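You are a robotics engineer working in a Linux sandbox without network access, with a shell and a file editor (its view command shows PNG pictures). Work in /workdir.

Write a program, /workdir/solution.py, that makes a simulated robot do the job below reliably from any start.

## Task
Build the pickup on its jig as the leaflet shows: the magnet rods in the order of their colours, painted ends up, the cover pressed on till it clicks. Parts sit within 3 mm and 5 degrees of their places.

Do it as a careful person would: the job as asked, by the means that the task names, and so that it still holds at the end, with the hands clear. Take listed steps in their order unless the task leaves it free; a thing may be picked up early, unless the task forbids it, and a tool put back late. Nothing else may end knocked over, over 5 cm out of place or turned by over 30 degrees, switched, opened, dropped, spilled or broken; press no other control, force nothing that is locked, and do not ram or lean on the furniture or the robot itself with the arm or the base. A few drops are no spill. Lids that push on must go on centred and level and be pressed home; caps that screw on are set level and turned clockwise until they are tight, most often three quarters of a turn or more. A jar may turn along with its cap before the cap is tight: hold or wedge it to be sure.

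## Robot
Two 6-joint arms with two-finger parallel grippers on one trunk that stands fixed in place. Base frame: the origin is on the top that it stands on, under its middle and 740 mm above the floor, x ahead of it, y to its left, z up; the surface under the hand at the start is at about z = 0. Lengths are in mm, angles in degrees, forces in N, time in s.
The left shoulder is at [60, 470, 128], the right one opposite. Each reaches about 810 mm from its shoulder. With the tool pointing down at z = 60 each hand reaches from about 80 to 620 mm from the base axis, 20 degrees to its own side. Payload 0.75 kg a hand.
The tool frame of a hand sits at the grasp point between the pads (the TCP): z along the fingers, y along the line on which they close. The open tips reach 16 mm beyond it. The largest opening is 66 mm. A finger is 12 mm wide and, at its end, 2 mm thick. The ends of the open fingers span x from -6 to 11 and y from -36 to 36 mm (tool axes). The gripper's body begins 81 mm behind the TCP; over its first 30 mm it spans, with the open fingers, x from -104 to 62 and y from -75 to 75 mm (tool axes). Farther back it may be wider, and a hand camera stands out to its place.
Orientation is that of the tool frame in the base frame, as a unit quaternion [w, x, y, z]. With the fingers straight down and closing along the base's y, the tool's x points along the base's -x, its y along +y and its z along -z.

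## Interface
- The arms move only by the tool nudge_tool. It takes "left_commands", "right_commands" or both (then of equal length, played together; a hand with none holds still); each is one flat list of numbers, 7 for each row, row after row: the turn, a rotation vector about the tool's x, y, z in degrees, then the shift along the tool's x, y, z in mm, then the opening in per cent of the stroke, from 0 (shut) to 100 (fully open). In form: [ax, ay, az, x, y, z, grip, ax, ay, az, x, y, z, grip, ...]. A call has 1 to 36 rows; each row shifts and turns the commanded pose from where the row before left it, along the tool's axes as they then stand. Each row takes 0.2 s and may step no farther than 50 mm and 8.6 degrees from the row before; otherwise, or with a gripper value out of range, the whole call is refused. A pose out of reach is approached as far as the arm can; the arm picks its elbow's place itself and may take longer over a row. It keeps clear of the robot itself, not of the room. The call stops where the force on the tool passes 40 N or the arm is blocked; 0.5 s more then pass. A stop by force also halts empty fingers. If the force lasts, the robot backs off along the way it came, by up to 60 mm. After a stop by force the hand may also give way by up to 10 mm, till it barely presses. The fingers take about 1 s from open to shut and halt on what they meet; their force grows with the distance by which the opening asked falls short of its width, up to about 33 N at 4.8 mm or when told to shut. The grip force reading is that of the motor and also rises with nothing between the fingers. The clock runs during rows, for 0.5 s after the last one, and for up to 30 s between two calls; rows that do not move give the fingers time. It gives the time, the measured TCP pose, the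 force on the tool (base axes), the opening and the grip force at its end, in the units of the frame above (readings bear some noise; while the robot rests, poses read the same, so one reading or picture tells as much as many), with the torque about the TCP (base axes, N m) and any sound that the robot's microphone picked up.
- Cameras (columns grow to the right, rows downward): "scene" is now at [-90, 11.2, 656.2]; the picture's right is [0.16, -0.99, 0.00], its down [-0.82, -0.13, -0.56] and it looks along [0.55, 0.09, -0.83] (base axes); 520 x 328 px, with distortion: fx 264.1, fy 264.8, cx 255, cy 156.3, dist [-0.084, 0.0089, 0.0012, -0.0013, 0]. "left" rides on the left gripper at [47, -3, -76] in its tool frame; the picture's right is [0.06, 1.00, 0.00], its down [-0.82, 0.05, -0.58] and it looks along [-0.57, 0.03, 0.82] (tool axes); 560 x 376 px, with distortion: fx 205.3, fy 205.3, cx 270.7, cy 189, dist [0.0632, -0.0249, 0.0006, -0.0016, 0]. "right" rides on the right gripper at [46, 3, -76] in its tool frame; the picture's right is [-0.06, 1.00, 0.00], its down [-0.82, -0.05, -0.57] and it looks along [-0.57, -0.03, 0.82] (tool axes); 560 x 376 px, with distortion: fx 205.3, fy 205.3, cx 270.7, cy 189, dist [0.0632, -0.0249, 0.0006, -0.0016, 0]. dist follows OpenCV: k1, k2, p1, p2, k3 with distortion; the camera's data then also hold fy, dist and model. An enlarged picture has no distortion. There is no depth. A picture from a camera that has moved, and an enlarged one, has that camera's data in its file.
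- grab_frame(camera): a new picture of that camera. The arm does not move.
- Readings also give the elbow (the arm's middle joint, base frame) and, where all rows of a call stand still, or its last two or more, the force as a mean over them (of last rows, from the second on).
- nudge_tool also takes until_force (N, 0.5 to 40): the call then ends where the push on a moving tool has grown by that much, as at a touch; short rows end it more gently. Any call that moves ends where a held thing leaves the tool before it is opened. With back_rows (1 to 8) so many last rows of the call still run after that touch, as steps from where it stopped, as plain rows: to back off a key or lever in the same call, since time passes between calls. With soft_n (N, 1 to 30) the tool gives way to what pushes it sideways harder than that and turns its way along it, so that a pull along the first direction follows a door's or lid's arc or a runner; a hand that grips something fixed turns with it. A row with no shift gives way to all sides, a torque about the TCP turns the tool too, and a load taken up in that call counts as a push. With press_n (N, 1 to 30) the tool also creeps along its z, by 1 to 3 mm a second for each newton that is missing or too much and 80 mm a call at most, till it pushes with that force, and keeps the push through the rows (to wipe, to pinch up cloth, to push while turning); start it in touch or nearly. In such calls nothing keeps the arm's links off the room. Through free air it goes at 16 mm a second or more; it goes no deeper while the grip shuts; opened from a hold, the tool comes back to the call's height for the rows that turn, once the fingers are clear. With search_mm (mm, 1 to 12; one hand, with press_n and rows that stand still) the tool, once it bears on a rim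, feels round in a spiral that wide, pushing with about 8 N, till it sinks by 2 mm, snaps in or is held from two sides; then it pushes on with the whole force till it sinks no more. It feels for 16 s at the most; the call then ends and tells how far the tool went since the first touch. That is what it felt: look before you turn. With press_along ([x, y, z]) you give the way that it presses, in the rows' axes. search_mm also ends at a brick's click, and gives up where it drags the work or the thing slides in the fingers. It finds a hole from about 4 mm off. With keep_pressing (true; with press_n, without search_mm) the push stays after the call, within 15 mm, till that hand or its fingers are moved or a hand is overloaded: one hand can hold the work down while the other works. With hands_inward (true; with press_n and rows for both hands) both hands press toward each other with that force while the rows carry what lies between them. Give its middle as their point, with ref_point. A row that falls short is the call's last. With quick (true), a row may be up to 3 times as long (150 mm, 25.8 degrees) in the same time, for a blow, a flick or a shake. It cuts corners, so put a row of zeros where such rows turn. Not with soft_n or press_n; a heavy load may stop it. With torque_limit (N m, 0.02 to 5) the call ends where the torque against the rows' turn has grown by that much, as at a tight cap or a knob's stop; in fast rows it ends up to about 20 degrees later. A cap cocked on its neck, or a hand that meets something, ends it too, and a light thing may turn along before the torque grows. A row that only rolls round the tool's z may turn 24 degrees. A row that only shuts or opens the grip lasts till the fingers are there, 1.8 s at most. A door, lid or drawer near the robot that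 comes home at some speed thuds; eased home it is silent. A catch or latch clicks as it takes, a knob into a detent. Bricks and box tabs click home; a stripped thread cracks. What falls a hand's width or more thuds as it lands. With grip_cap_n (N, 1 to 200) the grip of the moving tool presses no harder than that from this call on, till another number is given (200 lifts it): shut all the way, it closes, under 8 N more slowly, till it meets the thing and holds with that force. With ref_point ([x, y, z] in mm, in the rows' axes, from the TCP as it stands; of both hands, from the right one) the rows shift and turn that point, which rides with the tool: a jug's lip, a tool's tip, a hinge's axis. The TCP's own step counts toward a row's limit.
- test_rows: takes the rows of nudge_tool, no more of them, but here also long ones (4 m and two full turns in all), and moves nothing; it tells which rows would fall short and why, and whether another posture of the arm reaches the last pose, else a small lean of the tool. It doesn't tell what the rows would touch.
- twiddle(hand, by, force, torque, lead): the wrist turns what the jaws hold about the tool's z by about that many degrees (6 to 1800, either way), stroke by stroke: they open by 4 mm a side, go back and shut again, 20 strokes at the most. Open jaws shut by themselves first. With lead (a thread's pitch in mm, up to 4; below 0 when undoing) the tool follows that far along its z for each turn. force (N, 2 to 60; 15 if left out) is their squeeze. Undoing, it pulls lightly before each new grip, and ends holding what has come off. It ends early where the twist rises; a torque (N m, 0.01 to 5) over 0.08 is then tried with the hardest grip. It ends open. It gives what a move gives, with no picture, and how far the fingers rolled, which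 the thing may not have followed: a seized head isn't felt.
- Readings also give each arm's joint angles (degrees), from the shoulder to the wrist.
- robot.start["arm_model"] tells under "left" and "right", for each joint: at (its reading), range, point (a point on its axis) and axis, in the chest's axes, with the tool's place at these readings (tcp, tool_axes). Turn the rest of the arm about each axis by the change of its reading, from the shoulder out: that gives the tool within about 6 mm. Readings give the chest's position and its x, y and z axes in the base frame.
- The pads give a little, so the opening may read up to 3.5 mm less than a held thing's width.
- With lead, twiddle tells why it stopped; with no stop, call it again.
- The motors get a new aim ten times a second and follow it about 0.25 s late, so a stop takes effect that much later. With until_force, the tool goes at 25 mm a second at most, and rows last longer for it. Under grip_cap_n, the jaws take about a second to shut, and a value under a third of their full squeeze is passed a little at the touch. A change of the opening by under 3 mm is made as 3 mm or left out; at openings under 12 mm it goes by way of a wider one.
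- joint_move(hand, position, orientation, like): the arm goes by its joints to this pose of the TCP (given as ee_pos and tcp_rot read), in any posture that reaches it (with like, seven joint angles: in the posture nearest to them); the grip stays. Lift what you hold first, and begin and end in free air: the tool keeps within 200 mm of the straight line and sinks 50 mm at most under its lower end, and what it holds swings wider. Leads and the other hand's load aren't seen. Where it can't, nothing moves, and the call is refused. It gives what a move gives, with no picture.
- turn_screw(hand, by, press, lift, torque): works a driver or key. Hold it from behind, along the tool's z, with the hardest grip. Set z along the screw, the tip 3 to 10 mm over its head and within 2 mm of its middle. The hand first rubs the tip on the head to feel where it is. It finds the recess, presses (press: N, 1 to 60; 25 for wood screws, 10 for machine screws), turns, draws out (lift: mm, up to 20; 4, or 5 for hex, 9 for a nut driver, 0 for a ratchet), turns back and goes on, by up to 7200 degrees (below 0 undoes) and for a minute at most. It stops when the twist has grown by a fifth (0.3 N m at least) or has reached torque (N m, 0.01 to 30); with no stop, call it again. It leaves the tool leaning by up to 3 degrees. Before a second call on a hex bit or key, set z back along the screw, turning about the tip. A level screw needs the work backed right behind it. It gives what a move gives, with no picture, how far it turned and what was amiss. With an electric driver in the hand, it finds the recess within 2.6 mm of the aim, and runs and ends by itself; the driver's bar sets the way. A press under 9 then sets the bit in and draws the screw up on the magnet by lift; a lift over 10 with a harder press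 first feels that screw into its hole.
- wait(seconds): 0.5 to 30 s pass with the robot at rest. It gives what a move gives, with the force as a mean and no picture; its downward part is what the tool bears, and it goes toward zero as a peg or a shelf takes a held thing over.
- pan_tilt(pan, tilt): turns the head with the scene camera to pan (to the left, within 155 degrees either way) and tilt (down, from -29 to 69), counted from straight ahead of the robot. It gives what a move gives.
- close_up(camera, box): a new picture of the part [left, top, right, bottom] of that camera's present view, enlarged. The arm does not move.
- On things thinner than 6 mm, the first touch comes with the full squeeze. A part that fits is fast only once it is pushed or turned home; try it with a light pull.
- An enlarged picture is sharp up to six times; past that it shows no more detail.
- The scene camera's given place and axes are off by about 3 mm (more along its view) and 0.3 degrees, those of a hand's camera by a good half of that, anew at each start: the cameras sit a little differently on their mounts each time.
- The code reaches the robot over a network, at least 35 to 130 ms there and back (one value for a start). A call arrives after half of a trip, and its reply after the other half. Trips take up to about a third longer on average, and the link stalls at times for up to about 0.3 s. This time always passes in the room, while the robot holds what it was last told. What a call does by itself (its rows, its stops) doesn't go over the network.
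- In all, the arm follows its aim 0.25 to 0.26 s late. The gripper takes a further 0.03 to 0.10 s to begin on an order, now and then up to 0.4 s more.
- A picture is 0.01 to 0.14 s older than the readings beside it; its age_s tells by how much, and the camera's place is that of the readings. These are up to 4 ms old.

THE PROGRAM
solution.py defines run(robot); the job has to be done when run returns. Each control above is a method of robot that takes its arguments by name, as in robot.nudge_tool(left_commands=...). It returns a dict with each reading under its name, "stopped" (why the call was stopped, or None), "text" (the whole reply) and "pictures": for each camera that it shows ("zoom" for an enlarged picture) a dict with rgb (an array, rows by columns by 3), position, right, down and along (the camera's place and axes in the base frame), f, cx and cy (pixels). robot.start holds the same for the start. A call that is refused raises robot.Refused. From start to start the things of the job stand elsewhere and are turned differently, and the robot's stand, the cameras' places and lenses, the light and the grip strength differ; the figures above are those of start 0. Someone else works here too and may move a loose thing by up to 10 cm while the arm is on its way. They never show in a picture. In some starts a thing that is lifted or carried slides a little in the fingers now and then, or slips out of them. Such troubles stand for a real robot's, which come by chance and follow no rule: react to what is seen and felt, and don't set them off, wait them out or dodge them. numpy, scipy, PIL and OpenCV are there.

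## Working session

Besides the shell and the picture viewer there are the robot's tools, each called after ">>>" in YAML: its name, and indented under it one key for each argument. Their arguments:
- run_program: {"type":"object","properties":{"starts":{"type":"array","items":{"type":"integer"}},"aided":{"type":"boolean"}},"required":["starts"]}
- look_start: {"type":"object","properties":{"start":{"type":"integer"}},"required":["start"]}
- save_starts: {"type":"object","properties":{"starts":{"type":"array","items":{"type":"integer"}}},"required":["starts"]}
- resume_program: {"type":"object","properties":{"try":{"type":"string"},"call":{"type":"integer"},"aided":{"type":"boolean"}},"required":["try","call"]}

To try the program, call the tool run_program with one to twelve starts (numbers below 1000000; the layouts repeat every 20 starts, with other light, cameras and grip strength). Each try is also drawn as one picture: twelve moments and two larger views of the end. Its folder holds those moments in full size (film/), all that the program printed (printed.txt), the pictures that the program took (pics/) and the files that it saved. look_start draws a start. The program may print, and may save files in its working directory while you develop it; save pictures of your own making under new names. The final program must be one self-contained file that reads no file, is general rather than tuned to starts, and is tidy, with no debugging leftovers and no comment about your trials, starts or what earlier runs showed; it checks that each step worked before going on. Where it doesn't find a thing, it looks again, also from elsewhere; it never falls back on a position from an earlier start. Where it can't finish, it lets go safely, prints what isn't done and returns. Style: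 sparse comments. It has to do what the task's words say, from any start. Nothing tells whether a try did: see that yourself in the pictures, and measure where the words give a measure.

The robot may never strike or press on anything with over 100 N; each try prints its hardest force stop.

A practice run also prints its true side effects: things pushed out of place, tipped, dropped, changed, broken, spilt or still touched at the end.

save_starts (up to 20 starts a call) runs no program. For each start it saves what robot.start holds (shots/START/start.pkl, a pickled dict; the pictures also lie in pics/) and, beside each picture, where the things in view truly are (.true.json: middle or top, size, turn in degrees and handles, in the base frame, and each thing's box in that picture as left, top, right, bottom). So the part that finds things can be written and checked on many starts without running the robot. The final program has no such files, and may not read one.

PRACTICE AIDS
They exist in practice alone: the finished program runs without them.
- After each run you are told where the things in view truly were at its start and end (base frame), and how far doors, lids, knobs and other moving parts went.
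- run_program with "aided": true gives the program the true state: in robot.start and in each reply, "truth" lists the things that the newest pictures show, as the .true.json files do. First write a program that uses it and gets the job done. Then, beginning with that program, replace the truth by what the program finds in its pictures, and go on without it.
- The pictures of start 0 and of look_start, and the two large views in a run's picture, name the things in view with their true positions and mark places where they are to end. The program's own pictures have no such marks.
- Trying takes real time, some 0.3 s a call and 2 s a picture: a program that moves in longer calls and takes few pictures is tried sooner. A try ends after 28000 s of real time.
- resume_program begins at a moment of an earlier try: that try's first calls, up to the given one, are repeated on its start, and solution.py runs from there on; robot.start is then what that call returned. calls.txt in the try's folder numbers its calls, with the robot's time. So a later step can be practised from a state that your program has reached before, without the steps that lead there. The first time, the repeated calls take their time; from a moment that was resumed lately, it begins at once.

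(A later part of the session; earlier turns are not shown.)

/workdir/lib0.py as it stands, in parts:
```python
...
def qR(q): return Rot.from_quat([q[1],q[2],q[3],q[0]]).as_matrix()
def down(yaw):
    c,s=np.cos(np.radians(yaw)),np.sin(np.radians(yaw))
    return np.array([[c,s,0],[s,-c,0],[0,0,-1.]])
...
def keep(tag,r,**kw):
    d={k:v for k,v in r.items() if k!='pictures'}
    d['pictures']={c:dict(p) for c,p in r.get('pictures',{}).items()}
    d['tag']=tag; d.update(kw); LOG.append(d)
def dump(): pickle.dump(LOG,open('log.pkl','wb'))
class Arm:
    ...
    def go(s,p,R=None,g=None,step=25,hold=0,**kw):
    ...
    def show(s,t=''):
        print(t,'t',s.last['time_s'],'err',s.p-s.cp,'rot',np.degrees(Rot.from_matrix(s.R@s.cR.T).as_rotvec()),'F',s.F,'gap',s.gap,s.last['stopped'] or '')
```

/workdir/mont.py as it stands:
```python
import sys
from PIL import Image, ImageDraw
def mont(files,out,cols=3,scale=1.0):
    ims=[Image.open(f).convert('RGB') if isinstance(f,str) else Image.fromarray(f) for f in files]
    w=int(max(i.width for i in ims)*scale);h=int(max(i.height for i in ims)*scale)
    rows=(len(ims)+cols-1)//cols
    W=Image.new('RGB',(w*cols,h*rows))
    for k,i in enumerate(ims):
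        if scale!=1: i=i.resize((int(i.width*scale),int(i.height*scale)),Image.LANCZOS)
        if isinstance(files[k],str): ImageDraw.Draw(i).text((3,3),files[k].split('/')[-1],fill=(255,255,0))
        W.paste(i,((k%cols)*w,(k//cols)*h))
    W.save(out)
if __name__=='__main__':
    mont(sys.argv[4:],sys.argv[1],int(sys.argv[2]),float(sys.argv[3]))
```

```bash
cd /workdir; ls runs/006_start0 runs/006_start0/pics | grep -v json | head -30; cut -c1-130 runs/006_start0/printed.txt | grep -v '^right\|chest'
```

```text
runs/006_start0:
calls.txt
film
film.png
log.pkl
pics
printed.txt
solution.py

runs/006_start0/pics:
000_left.png
000_right.png
000_scene.png
007_left.png
009_left.png
020_zoom.png
030_zoom.png
040_zoom.png
050_zoom.png
061_zoom.png
071_zoom.png
073_left.png
074_zoom.png
075_scene.png
park t 3.4 err [ 14.8  46.4 -16.3] rot [-1.61  2.07  0.56] F [-0.4 -5.9 -4.6] gap 65.9 stopped in row 14 (right hand): the arm was
a t 7.0 err [2.4 3.5 0.1] rot [ 0.65 -0.    0.81] F [-5.4 12.8 -3.3] gap 65.9 
time_s: 7.0
left_ee_pos: [277.4, 43.5, 160.1]
left_tcp_rot: [-0.004, 0.702, 0.712, 0.004]
left_contact_force: [-5.4, 12.8, -3.3]
left_wrist_torque: [0.09, 0.08, 0.16]
left_finger_gap: 65.9
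left_grip_force: 0.1
left_joint angles: [63.1, 25.0, 0.0, 67.9, -0.3, 87.6, -26.1]
left_elbow: [141.9, 309.0, 374.9]
left joints allow a turn about the tool's z of: [140.0, -200.0]
the right upper arm leant on something, up to 9 N
head pan, tilt: [9.2, 56.1]
hardest press of base, trunk or arm so far: 34 N
stops so far: 1 []
zero t 7.8 err [ 2.5  2.8 -0.9] rot [ 0.65 -0.    0.65] F [-6.5 13.1 -3.4] gap 65.9 
zero t 8.6 err [ 2.5  2.6 -0.8] rot [ 0.49 -0.16  0.65] F [-5.5 12.1 -2.9] gap 65.9 
zero t 9.4 err [ 2.5  2.5 -0.8] rot [ 0.49 -0.16  0.65] F [-5.5 11.5 -3.3] gap 65.9 
b t 10.8 err [ 3.7 -0.3  7.7] rot [-0.24 -0.41  0.49] F [ 1.3 -0.5  3.7] gap 65.9 
s0+1 t 11.8 err [ 2.2 -0.6  5.9] rot [-0.24 -0.4   0.4 ] F [0.1 0.9 2.8] gap 65.9 
s0+1 t 12.6 err [ 1.1 -0.6  4. ] rot [-0.   -0.32  0.49] F [-3.5  6.8  0.4] gap 65.9 
s0+1 t 13.4 err [ 0.  -0.6  4. ] rot [ 0.16 -0.32  0.49] F [-3.7  7.1  1. ] gap 65.9 
s0+1 t 14.2 err [-1.1 -0.3  3. ] rot [ 0.08 -0.24  0.16] F [-3.4  5.3  2.8] gap 65.9 
s0+1 t 15.1 err [-2.  -0.4  1.3] rot [ 0.41 -0.08  0.16] F [-5.7 10.3 -1.2] gap 65.9 
s0+1 t 15.9 err [-2.8  0.   0.5] rot [ 0.41 -0.08  0.  ] F [-6.9 11.4 -1.4] gap 65.9 
s0+1 t 16.8 err [-3.4  0.1  0.5] rot [ 0.41 -0.08  0.  ] F [-6.7 10.9 -1.4] gap 65.9 
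s0+1 t 17.6 err [-3.   0.2  0.3] rot [ 0.41 -0.08  0.  ] F [-8.2 11.1 -1.6] gap 65.9 
s0-1 t 18.5 err [-1.8  0.1  0.4] rot [ 0.41 -0.08  0.  ] F [-5.5 11.5 -2. ] gap 65.9 
s0-1 t 19.4 err [-0.7  0.   0.4] rot [ 0.41 -0.08  0.  ] F [-4.3  8.2  0. ] gap 65.9 
s0-1 t 20.2 err [ 0.4 -0.1  0.4] rot [ 0.41 -0.08  0.  ] F [-3.3  7.1  0. ] gap 65.9 
s0-1 t 21.0 err [ 1.4 -0.1  0.5] rot [ 0.41 -0.08  0.  ] F [-2.1  5.5  0. ] gap 65.9 
s0-1 t 21.8 err [ 2.4 -0.2  0.5] rot [ 0.41 -0.08  0.  ] F [-2.3  5.8 -0.1] gap 65.9 
s0-1 t 22.6 err [ 3.5 -0.6  0.4] rot [ 0.32 -0.16  0.  ] F [ 2.3 -3.7  1.8] gap 65.9 
s0-1 t 23.5 err [ 4.3 -0.1 -0.4] rot [ 0.32 -0.16  0.  ] F [ 4.8 -7.1  2.8] gap 65.9 
s0-1 t 24.3 err [ 4.6 -0.6 -0.4] rot [ 0.32 -0.16  0.16] F [ 3.2 -3.9  1.9] gap 65.9 
s1+1 t 25.3 err [ 4.1 -1.1 -1.3] rot [ 0.4  -0.08  0.08] F [ 5.3 -6.8  2.3] gap 65.9 
s1+1 t 26.1 err [ 3.9 -1.8 -2. ] rot [ 0.41 -0.08  0.  ] F [ 5.6 -8.5  1.8] gap 65.9 
s1+1 t 27.0 err [ 3.8 -2.7 -2.2] rot [ 0.41 -0.08  0.  ] F [ 3.4 -7.5  1.3] gap 65.9 
s1+1 t 27.8 err [ 3.3 -2.7 -4.1] rot [ 0.65 -0.    0.  ] F [ 5.1 -9.3  0.1] gap 65.9 
s1+1 t 28.6 err [ 2.6 -2.6 -5.3] rot [0.73 0.08 0.  ] F [  6.4 -11.5   0.4] gap 65.9 
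s1+1 t 29.4 err [ 1.8 -1.9 -7.8] rot [0.97 0.16 0.  ] F [  6.6 -13.9  -1.5] gap 65.9 
s1+1 t 30.3 err [ 1.1 -1.7 -8.2] rot [0.97 0.16 0.  ] F [  6.7 -13.7  -0.6] gap 65.9 
s1+1 t 31.1 err [ 0.8 -1.8 -7.6] rot [0.97 0.16 0.  ] F [  5.9 -14.5  -1.1] gap 65.9 
s1-1 t 32.1 err [ 0.8 -0.7 -7.5] rot [0.97 0.16 0.  ] F [ 3.9 -7.5 -1.5] gap 65.9 
s1-1 t 32.9 err [ 0.5  1.4 -7.3] rot [1.22 0.24 0.  ] F [-0.1  1.1 -4. ] gap 65.9 
s1-1 t 33.7 err [ 0.5  1.8 -6.5] rot [1.13 0.16 0.  ] F [-1.4  4.8 -3.7] gap 65.9 
s1-1 t 34.5 err [ 0.7  2.4 -6. ] rot [1.13 0.16 0.  ] F [-2.6  4.9 -3.9] gap 65.9 
s1-1 t 35.4 err [ 0.9  2.4 -4.7] rot [0.97 0.16 0.  ] F [-3.5  6.3 -1.9] gap 65.9 
s1-1 t 36.2 err [ 1.2  3.  -4.3] rot [0.73 0.08 0.  ] F [-4.1  8.6 -2.2] gap 65.9 
s1-1 t 37.0 err [ 1.6  3.4 -3.2] rot [ 0.65 -0.    0.16] F [-4.   9.6 -2.2] gap 65.9 
s1-1 t 37.8 err [ 2.   3.3 -1.1] rot [ 0.65 -0.    0.16] F [-4.4 10.5 -2. ] gap 65.9 
s2+1 t 38.8 err [ 2.1  3.1 -1.8] rot [ 0.65 -0.    0.16] F [-4.4 11.5 -3.4] gap 65.9 
s2+1 t 39.6 err [ 2.   3.3 -2. ] rot [ 0.65 -0.    0.16] F [-4.7 10.  -2.2] gap 65.9 
s2+1 t 40.5 err [ 1.9  3.3 -2.6] rot [ 0.65 -0.    0.  ] F [-3.6 10.  -2.7] gap 65.9 
s2+1 t 41.3 err [ 1.8  3.3 -3.5] rot [ 0.65 -0.    0.  ] F [-4.2  8.6 -2.9] gap 65.9 
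s2+1 t 42.1 err [ 1.9  2.8 -3.4] rot [ 0.65 -0.    0.  ] F [-3.7  9.6 -3.5] gap 65.9 
s2+1 t 42.9 err [ 1.8  2.9 -3.9] rot [0.81 0.16 0.  ] F [-2.5  9.5 -2.5] gap 65.9 
s2+1 t 43.7 err [ 1.7  3.1 -4.1] rot [0.89 0.08 0.  ] F [-3.   8.1 -3.3] gap 65.9 
s2+1 t 44.6 err [ 1.7  3.1 -4.7] rot [0.89 0.08 0.  ] F [-3.4  8.5 -2.8] gap 65.9 
s2-1 t 45.5 err [ 1.7  3.  -3.5] rot [0.89 0.08 0.  ] F [-3.3  7.  -1.8] gap 65.9 
s2-1 t 46.4 err [ 1.7  2.8 -2.3] rot [0.89 0.08 0.  ] F [-2.3  6.5 -2.3] gap 65.9 
s2-1 t 47.2 err [ 1.9  1.9 -1.1] rot [ 0.65 -0.    0.  ] F [-2.6  7.  -0.1] gap 65.9 
s2-1 t 48.0 err [ 2.4  1.  -0.2] rot [ 0.41 -0.08  0.  ] F [-2.   3.9  1.8] gap 65.9 
s2-1 t 48.8 err [2.5 0.7 0.8] rot [ 0.41 -0.24  0.  ] F [-3.3  7.7 -0.6] gap 65.9 
s2-1 t 49.8 err [2.5 0.6 1.8] rot [ 0.41 -0.24  0.  ] F [-3.5  7.   0.1] gap 65.9 
s2-1 t 50.6 err [ 2.8 -0.1  2.7] rot [ 0.16 -0.32  0.  ] F [-0.6  1.7  2.4] gap 65.9 
s2-1 t 51.4 err [ 3.2 -0.7  3.8] rot [-0.08 -0.41  0.  ] F [ 0.8 -1.2  2.4] gap 65.9 
shut t 53.1 err [ 3.2 -1.3  2.5] rot [-0.24 -0.41  0.  ] F [ 0.5 -2.5  2.1] gap 6.1 
```

```bash
cd /workdir; head -2 runs/006_start0/printed.txt | cut -c1-400;  python3 mont.py pics/m.png 3 1 runs/006_start0/pics/{007,009,020,073,074,075}*.png
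```

```text
park t 3.4 err [ 14.8  46.4 -16.3] rot [-1.61  2.07  0.56] F [-0.4 -5.9 -4.6] gap 65.9 stopped in row 14 (right hand): the arm was blocked (upper arm on something outside); the commanded pose is now the measured one
a t 7.0 err [2.4 3.5 0.1] rot [ 0.65 -0.    0.81] F [-5.4 12.8 -3.3] gap 65.9 
```

View /workdir/pics/m.png

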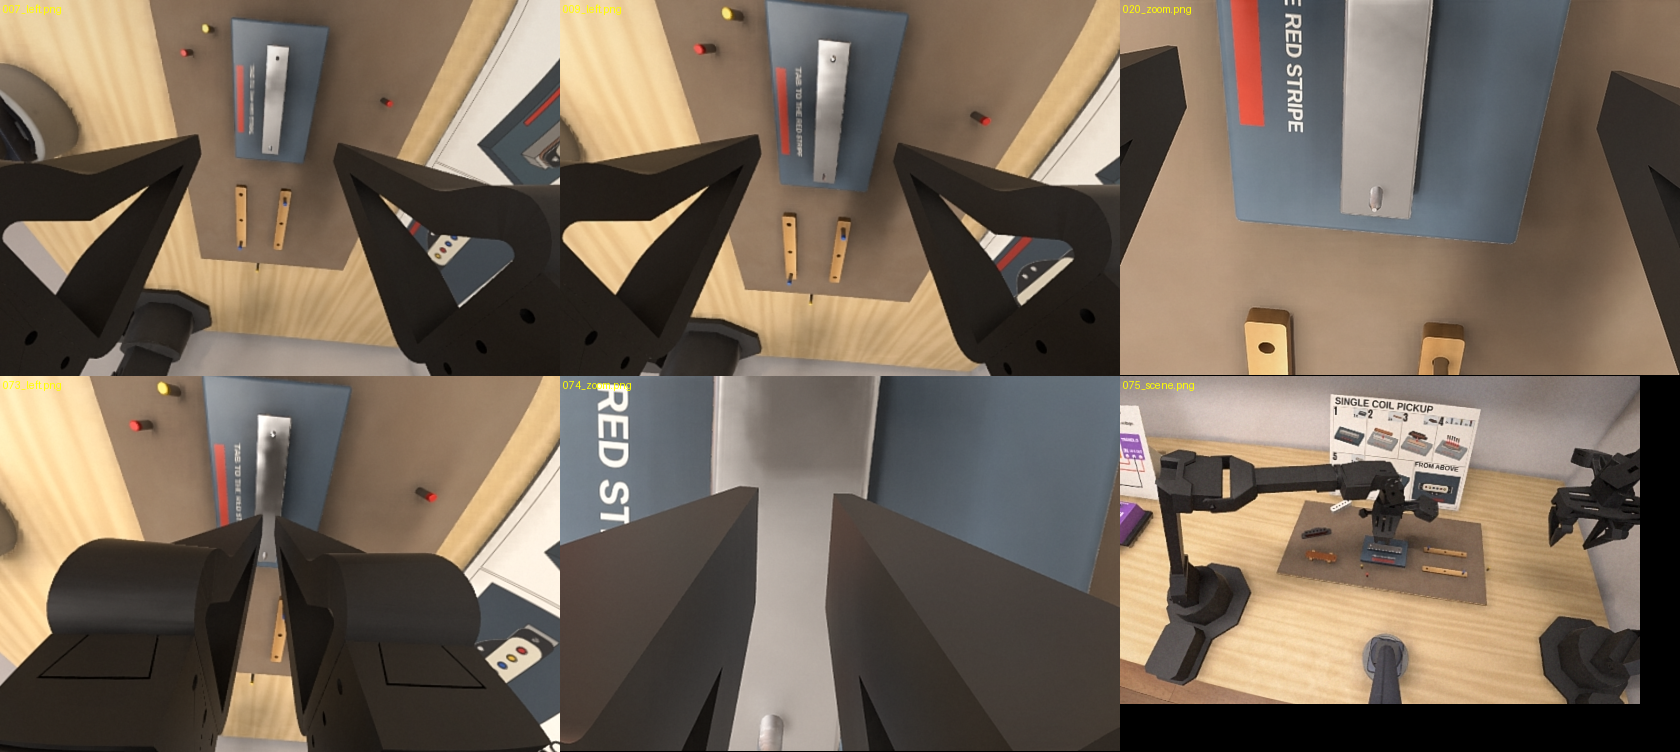

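```bash
cd /workdir; cat > kin.py <<'EOF'
import numpy as np
from scipy.spatial.transform import Rotation as Rot
def rot(v):
    t=np.linalg.norm(v)
    if t<1e-12: return np.eye(3)
    k=np.asarray(v)/t; K=np.array([[0,-k[2],k[1]],[k[2],0,-k[0]],[-k[1],k[0],0]])
    return np.eye(3)+np.sin(t)*K+(1-np.cos(t))*K@K
def logR(R): return Rot.from_matrix(R).as_rotvec()
J6=[0,1,3,4,5,6]
class Kin:
    def __init__(s,start,h):
        m=start['arm_model'][h]; c=np.array(start['chest position']);A=np.array(start['chest axes']).T
        s.at=np.array(m['at'])[J6]; s.pt=np.array(m['point'])[J6]@A.T+c; ax=np.array(m['axis'])[J6]@A.T
        s.ax=ax/np.linalg.norm(ax,axis=1)[:,None]
        s.p=A@np.array(m['tcp'])+c; s.R=Rot.from_matrix(A@np.array(m['tool_axes']).T).as_matrix()
    def fk(s,q,full=False):
        R=np.eye(3);t=np.zeros(3);P=[];X=[]
        for j in range(6):
            P.append(R@s.pt[j]+t);X.append(R@s.ax[j])
            Rj=rot(s.ax[j]*np.radians(q[j]-s.at[j]))
            t=t+R@(s.pt[j]-Rj@s.pt[j]);R=R@Rj
        p=R@s.p+t
        if full: return p,R@s.R,np.array(P),np.array(X)
        return p,R@s.R
    def jac(s,q):
        p,R,P,X=s.fk(q,True)
        return np.vstack([np.cross(X,p-P).T*np.pi/180,X.T])
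    def ik(s,p,R,q):
        q=np.array(q,float)
        for i in range(50):
            a,B=s.fk(q); e=np.r_[p-a,np.degrees(logR(R@B.T))]
            if np.abs(e).max()<1e-4: break
            d=np.linalg.lstsq(s.jac(q),e,rcond=None)[0]; q+=d*min(1,20/np.abs(d).max())
        return q
EOF
python3 - <<'EOF'
import pickle,numpy as np
from kin import *
from lib0 import qR
np.set_printoptions(precision=2,suppress=True,linewidth=200)
L=pickle.load(open('runs/006_start0/log.pkl','rb'));S=pickle.load(open('shots/0/start.pkl','rb'))
print(L[0]['right_joint angles'],L[0]['right_elbow'],L[0]['right_ee_pos'])
K=Kin(S,'left')
p,R,P,X=K.fk(np.zeros(6),True);print(p,R,P,X,sep='\n')
Kr=Kin(S,'right')
p,R,P,X=Kr.fk(np.zeros(6),True);print(p,R,P,X,sep='\n')
for r in L[1:]:
    if r['tag']!='go':continue
    q=np.array(r['left_joint angles'])[J6]
    qm=K.ik(np.array(r['left_ee_pos']),qR(r['left_tcp_rot']),q);qc=K.ik(r['cp'],r['cR'],q)
    print(qm,qc-qm,np.abs(qm-q).max().round(2))
EOF
```

```text
[45.3, -23.4, 0.0, 106.5, 0.0, 100.7, 44.3] [15.0, -516.1, 426.9] [214.8, -313.6, 263.7]
[119.4  470.19 927.93]
[[ 1.  0. -0.]
 [-0.  1. -0.]
 [ 0.  0.  1.]]
[[ 59.91 470.12  80.1 ]
 [ 59.91 470.12 128.1 ]
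 [119.45 470.15 428.15]
 [119.51 470.15 628.19]
 [119.43 470.19 728.18]
 [119.43 470.16 833.01]]
[[ 0.  0. -1.]
 [-0.  1.  0.]
 [-0.  1. -0.]
 [-0.  0. -1.]
 [-0.  1.  0.]
 [ 0.  0. -1.]]
[ 119.84 -469.87  927.78]
[[ 1. -0. -0.]
 [ 0.  1.  0.]
 [ 0. -0.  1.]]
[[  60.29 -469.88   80.1 ]
 [  60.29 -469.88  128.1 ]
 [ 119.82 -469.87  428.11]
 [ 119.85 -469.91  628.13]
 [ 119.91 -469.81  728.12]
 [ 119.93 -469.85  832.85]]
[[ 0.  0.  1.]
 [-0.  1.  0.]
 [-0.  1. -0.]
 [ 0. -0.  1.]
 [-0.  1.  0.]
 [ 0.  0.  1.]]
[ 63.15  25.13  67.67  -0.32  87.83 -26.1 ] [ 0.32  0.01  0.01  0.29 -0.59 -0.5 ] 0.23
[ 63.17  25.29  67.6   -0.32  87.73 -26.23] [ 0.3  -0.16  0.08  0.29 -0.5  -0.36] 0.2
[ 63.21  25.16  67.79  -0.39  87.45 -26.19] [ 0.26 -0.02 -0.12  0.36 -0.22 -0.41] 0.15
[ 63.22  25.18  67.76  -0.39  87.47 -26.18] [ 0.25 -0.04 -0.08  0.36 -0.24 -0.42] 0.13
[ 63.2   27.15  76.43  -0.29  76.06 -26.31] [ 0.27  0.28  1.05  0.26 -0.93 -0.28] 0.07
[ 63.27  27.25  76.63  -0.29  75.77 -26.33] [ 0.1   0.27  0.71  0.26 -0.58 -0.37] 0.05
[ 63.29  27.51  76.56  -0.33  75.82 -26.21] [-0.04  0.1   0.62  0.3  -0.58 -0.59] 0.09
[ 63.33  27.61  76.41  -0.4   76.03 -26.15] [-0.18  0.1   0.63  0.37 -0.72 -0.76] 0.25
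[ 63.28  27.57  76.67  -0.29  75.77 -26.55] [-0.24  0.23  0.22  0.26 -0.41 -0.46] 0.13
[ 63.28  27.93  76.4   -0.29  76.04 -26.56] [-0.34 -0.05  0.34  0.26 -0.61 -0.56] 0.2
[ 63.24  27.92  76.58  -0.29  75.87 -26.76] [-0.4   0.05  0.01  0.26 -0.39 -0.47] 0.08
[ 63.19  27.94  76.55  -0.29  75.88 -26.81] [-0.46  0.13 -0.11  0.26 -0.34 -0.52] 0.06
[ 63.03  28.06  76.39  -0.29  75.92 -26.96] [-0.41  0.1  -0.11  0.26 -0.32 -0.48] 0.06
[ 63.02  28.09  76.32  -0.29  75.96 -26.98] [-0.29 -0.02  0.12  0.26 -0.42 -0.35] 0.09
[ 63.01  28.12  76.27  -0.29  75.98 -26.98] [-0.18 -0.14  0.31  0.26 -0.5  -0.24] 0.12
[ 63.01  28.14  76.23  -0.29  76.   -26.99] [-0.07 -0.26  0.51  0.26 -0.57 -0.13] 0.1
[ 63.01  28.14  76.22  -0.29  76.01 -26.99] [ 0.04 -0.34  0.67  0.26 -0.65 -0.03] 0.11
[ 63.01  28.16  76.19  -0.29  76.02 -26.98] [ 0.14 -0.45  0.85  0.26 -0.72  0.07] 0.12
[ 63.04  28.16  76.19  -0.33  75.9  -26.95] [ 0.22 -0.55  1.    0.3  -0.66  0.14] 0.11
[ 63.03  28.1   76.46  -0.33  75.7  -26.95] [ 0.33 -0.57  0.88  0.3  -0.52  0.25] 0.05
[ 63.13  28.12  76.42  -0.33  75.72 -26.69] [ 0.34 -0.69  1.07  0.3  -0.59  0.1 ] 0.11
[ 63.15  28.11  76.61  -0.29  75.64 -26.77] [ 0.27 -0.85  1.16  0.26 -0.63  0.12] 0.05
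[ 63.15  28.08  76.81  -0.29  75.48 -26.84] [ 0.21 -1.    1.26  0.26 -0.59  0.15] 0.09
[ 63.16  28.06  76.88  -0.29  75.43 -26.84] [ 0.15 -1.15  1.48  0.26 -0.65  0.09] 0.06
[ 63.17  28.12  77.16  -0.33  75.34 -26.81] [ 0.08 -1.39  1.49  0.3  -0.68  0.01] 0.14
[ 63.17  28.    77.59  -0.29  75.14 -26.82] [ 0.03 -1.44  1.34  0.27 -0.58 -0.04] 0.07
[ 63.18  27.95  78.18  -0.33  74.85 -26.8 ] [-0.03 -1.56  1.04  0.31 -0.42 -0.12] 0.15
[ 63.19  27.7   78.68  -0.33  74.61 -26.79] [-0.1  -1.49  0.83  0.31 -0.28 -0.18] 0.09
[ 63.17  27.48  78.92  -0.33  74.58 -26.8 ] [-0.14 -1.44  0.87  0.31 -0.37 -0.22] 0.07
[ 63.17  27.46  78.94  -0.33  74.59 -26.81] [-0.08 -1.25  0.57  0.31 -0.26 -0.16] 0.07
[ 63.16  27.4   78.99  -0.37  74.84 -26.81] [-0.01 -1.02  0.23  0.34 -0.4  -0.1 ] 0.07
[ 63.2   27.39  78.86  -0.41  74.88 -26.75] [-0.   -0.83  0.08  0.38 -0.33 -0.11] 0.11
[ 63.2   27.45  78.66  -0.41  75.02 -26.75] [ 0.05 -0.71 -0.01  0.38 -0.36 -0.05] 0.12
[ 63.21  27.47  78.37  -0.33  75.15 -26.77] [ 0.1  -0.56 -0.01  0.3  -0.37  0.02] 0.13
[ 63.18  27.37  78.45  -0.3   74.91 -26.81] [ 0.18 -0.29 -0.38  0.27 -0.02  0.11] 0.19
[ 63.18  27.37  78.22  -0.33  75.03 -26.63] [ 0.23 -0.11 -0.45  0.3  -0.02 -0.01] 0.17
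[ 63.2   27.49  77.61  -0.33  75.52 -26.62] [ 0.27 -0.05 -0.13  0.3  -0.39  0.03] 0.12
[ 63.2   27.52  77.51  -0.33  75.6  -26.62] [ 0.27 -0.13 -0.14  0.3  -0.31  0.03] 0.12
[ 63.2   27.43  77.49  -0.33  75.7  -26.62] [ 0.27 -0.1  -0.23  0.3  -0.25  0.03] 0.08
[ 63.21  27.4   77.46  -0.33  75.76 -26.77] [ 0.26 -0.12 -0.32  0.3  -0.14  0.18] 0.07
[ 63.22  27.39  77.47  -0.33  75.77 -26.76] [ 0.25 -0.16 -0.43  0.3   0.01  0.17] 0.13
[ 63.24  27.43  77.18  -0.33  76.01 -26.75] [ 0.23 -0.25 -0.26  0.3  -0.07  0.16] 0.09
[ 63.21  27.53  76.92  -0.26  76.39 -26.79] [ 0.26 -0.4  -0.12  0.23 -0.28  0.2 ] 0.13
[ 63.26  27.46  76.87  -0.37  76.54 -26.72] [ 0.21 -0.39 -0.18  0.34 -0.27  0.13] 0.07
[ 63.26  27.44  76.82  -0.37  76.61 -26.72] [ 0.21 -0.41 -0.25  0.34 -0.17  0.13] 0.09
[ 63.26  27.45  76.77  -0.37  76.65 -26.72] [ 0.21 -0.37 -0.08  0.34 -0.38  0.12] 0.07
[ 63.28  27.48  76.69  -0.37  76.71 -26.71] [ 0.19 -0.35  0.12  0.34 -0.6   0.11] 0.08
[ 63.29  27.47  76.66  -0.33  76.49 -26.7 ] [ 0.18 -0.29  0.26  0.3  -0.55  0.11] 0.09
[ 63.27  27.5   76.62  -0.29  76.24 -26.73] [ 0.2  -0.27  0.41  0.26 -0.46  0.14] 0.08
[ 63.33  27.51  76.6   -0.44  76.18 -26.63] [ 0.14 -0.23  0.54  0.41 -0.56  0.04] 0.14
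[ 63.34  27.53  76.57  -0.44  76.19 -26.62] [ 0.13 -0.2   0.69  0.41 -0.74  0.03] 0.14
[ 63.33  27.51  76.63  -0.4   75.9  -26.64] [ 0.14 -0.13  0.75  0.37 -0.62  0.05] 0.1
[ 63.3   27.47  76.67  -0.36  75.64 -26.68] [ 0.17 -0.04  0.81  0.34 -0.52  0.09] 0.07
[ 63.3   27.55  76.81  -0.29  75.29 -26.69] [ 0.17 -0.11  0.67  0.26 -0.17  0.1 ] 0.09
```

```bash
cd /workdir
cat >> lib0.py <<'EOF'
def proj(p,P):
    d=np.array(P,float)-p['position'];z=d@p['along']
    return np.array([p['cx']+p['f']*(d@p['right'])/z, p['cy']+p['f']*(d@p['down'])/z])
def zoom(robot,cam,pic,P,k,tag='z'):
    u,v=proj(pic,P);H,W=pic['rgb'].shape[:2];w=W/k/2;h=H/k/2
    u=min(max(u,w),W-w);v=min(max(v,h),H-h)
    r=robot.close_up(camera=cam,box=[float(x) for x in (u-w,v-h,u+w,v+h)]);keep(tag,r);return r['pictures']['zoom']
def grab(robot,cam,tag='g'):
    r=robot.grab_frame(camera=cam);keep(tag,r);return r['pictures'][cam]
def tilt(R,ax,deg): return R@Rot.from_euler(ax,deg,degrees=True).as_matrix()
EOF
cat lib0.py - > solution.py <<'EOF'
def run(robot):
    L=Arm(robot,'left');Rr=Arm(robot,'right')
    Rr.go([260,-230,240]);Rr.show('park')
    def look(P,yaw,tl,h,pts,tag):
        R=tilt(down(yaw),'y',tl)
        L.go(np.array(P)+[0,0,h+40],R,hold=1)
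        L.go(np.array(P)+[0,0,h],R,hold=3);L.show(tag)
        p=grab(robot,'left',tag)
        for Q,k in pts: zoom(robot,'left',p,Q,k,tag)
        L.go(np.array(P)+[0,0,h+40],R)
    look([275,40,43],90,0,35,[([275,40,35],2.5),([275,78,38],6),([275,2,38],6)],'jig')
    look([275,40,43],180,0,35,[([275,40,35],2.5),([275,78,38],6),([275,2,38],6)],'jig2')
    look([230,210,20],90,0,35,[([230,210,20],2.5),([230,248,20],6),([230,172,20],6)],'plate')
    u=np.array([np.cos(np.radians(111)),np.sin(np.radians(111)),0]);c=np.array([309,248,24])
    look(c,111,0,35,[(c,2.5),(c+30*u-[0,0,8],6),(c-30*u,6)],'bobbin')
    look(c,201,0,35,[(c,2.5),(c+30*u-[0,0,8],6),(c-30*u,6)],'bobbin2')
    u=np.array([np.cos(np.radians(135)),np.sin(np.radians(135)),0]);c=np.array([413,196,23])
    look(c,135,0,35,[(c,2.5),(c+25*u,6),(c-25*u,6)],'cover')
    c=np.array([216,93,25])
    look(c,90,0,35,[(c,2.5),(c,6),([195,75,20],6)],'rod')
    dump()
EOF
```

```text
(no output)
```

>>> run_program:
  starts: [0]
  aided: true

```text
start 0: the program ran to its end; ended at 47 s after 50 calls; force stops 0; side effects: none; picture: runs/007_start0/film.png
truly, at the start (base frame, mm): copper base plate middle [230.0, 210.0, 19.0], turned -90.0 degrees; wound bobbin middle [309.0, 248.0, 17.0], turned 111.0 degrees; medium magnet rod middle [216.0, 93.0, 19.0], turned 142.0 degrees; long magnet rod middle [240.0, -176.0, 20.0], turned -90.0 degrees; long magnet rod middle [300.0, -80.0, 20.0], turned -90.0 degrees; short magnet rod middle [195.0, 75.0, 18.0], turned 113.0 degrees; medium magnet rod middle [269.0, -249.0, 10.0], turned -146.0 degrees; white pickup cover middle [413.0, 196.0, 16.0], turned 135.0 degrees; pickup jig middle [275.0, 40.0, 26.0], turned -90.0 degrees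; brown parts board middle [295.0, 40.0, 9.0], turned -90.0 degrees; pickup leaflet middle [560.0, 40.0, 133.0], turned -90.0 degrees
truly, at the end (base frame, mm): copper base plate middle [230.0, 210.0, 19.0], turned -90.0 degrees; wound bobbin middle [309.0, 248.0, 17.0], turned 111.0 degrees; medium magnet rod middle [216.0, 93.0, 19.0], turned 142.0 degrees; long magnet rod middle [240.0, -176.0, 20.0], turned -90.0 degrees; long magnet rod middle [300.0, -80.0, 20.0], turned -90.0 degrees; short magnet rod middle [195.0, 75.0, 18.0], turned 113.0 degrees; medium magnet rod middle [269.0, -249.0, 10.0], turned -146.0 degrees; pickup jig middle [275.0, 40.0, 26.0], turned -90.0 degrees; brown parts board middle [295.0, 40.0, 9.0], turned -90.0 degrees; pickup leaflet middle [560.0, 40.0, 133.0], turned -90.0 degrees
park t 2.4 err [-0.9  1.2  0.1] rot [ 0.23  0.12 -0.  ] F [4.8 7.6 4.5] gap 65.9 
jig t 7.8 err [ 5.6 -1.2  3.5] rot [-0.24 -0.41  0.65] F [ 1.7 -1.4  4. ] gap 65.9 
jig2 t 14.8 err [ 4.6 -1.7  7. ] rot [-0.34 -0.34 -0.11] F [ 0.6 -1.   4.3] gap 65.9 
plate t 21.8 err [ 1.9 -2.   4.6] rot [-0.73 -0.57  0.16] F [-0.7 -1.6  3.9] gap 65.9 
bobbin t 26.5 err [ 0.5 -3.8  5.3] rot [-0.48 -0.5  -0.22] F [ 0.6 -1.2  3.8] gap 65.9 
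bobbin2 t 33.6 err [ 2.2 -3.5  4.7] rot [-0.8  -0.73 -0.38] F [ 0.4 -0.2  2.8] gap 65.9 
cover t 39.8 err [ 0.  -4.1  5. ] rot [-0.73 -0.57  0.33] F [ 0.3 -1.3  4.8] gap 65.9 
rod t 45.5 err [ 0.7 -0.7  4.8] rot [-0.65 -0.49  0.65] F [ 0.  -1.6  3.3] gap 65.9
```

```bash
cd /workdir; ls runs/007_start0/pics/*zoom.png | wc -l; F=($(ls runs/007_start0/pics/*zoom.png)); python3 mont.py pics/m.png 3 1 ${F[@]:0:9};  python3 mont.py pics/m2.png 3 1 ${F[@]:9:12}
```

```text
21
```

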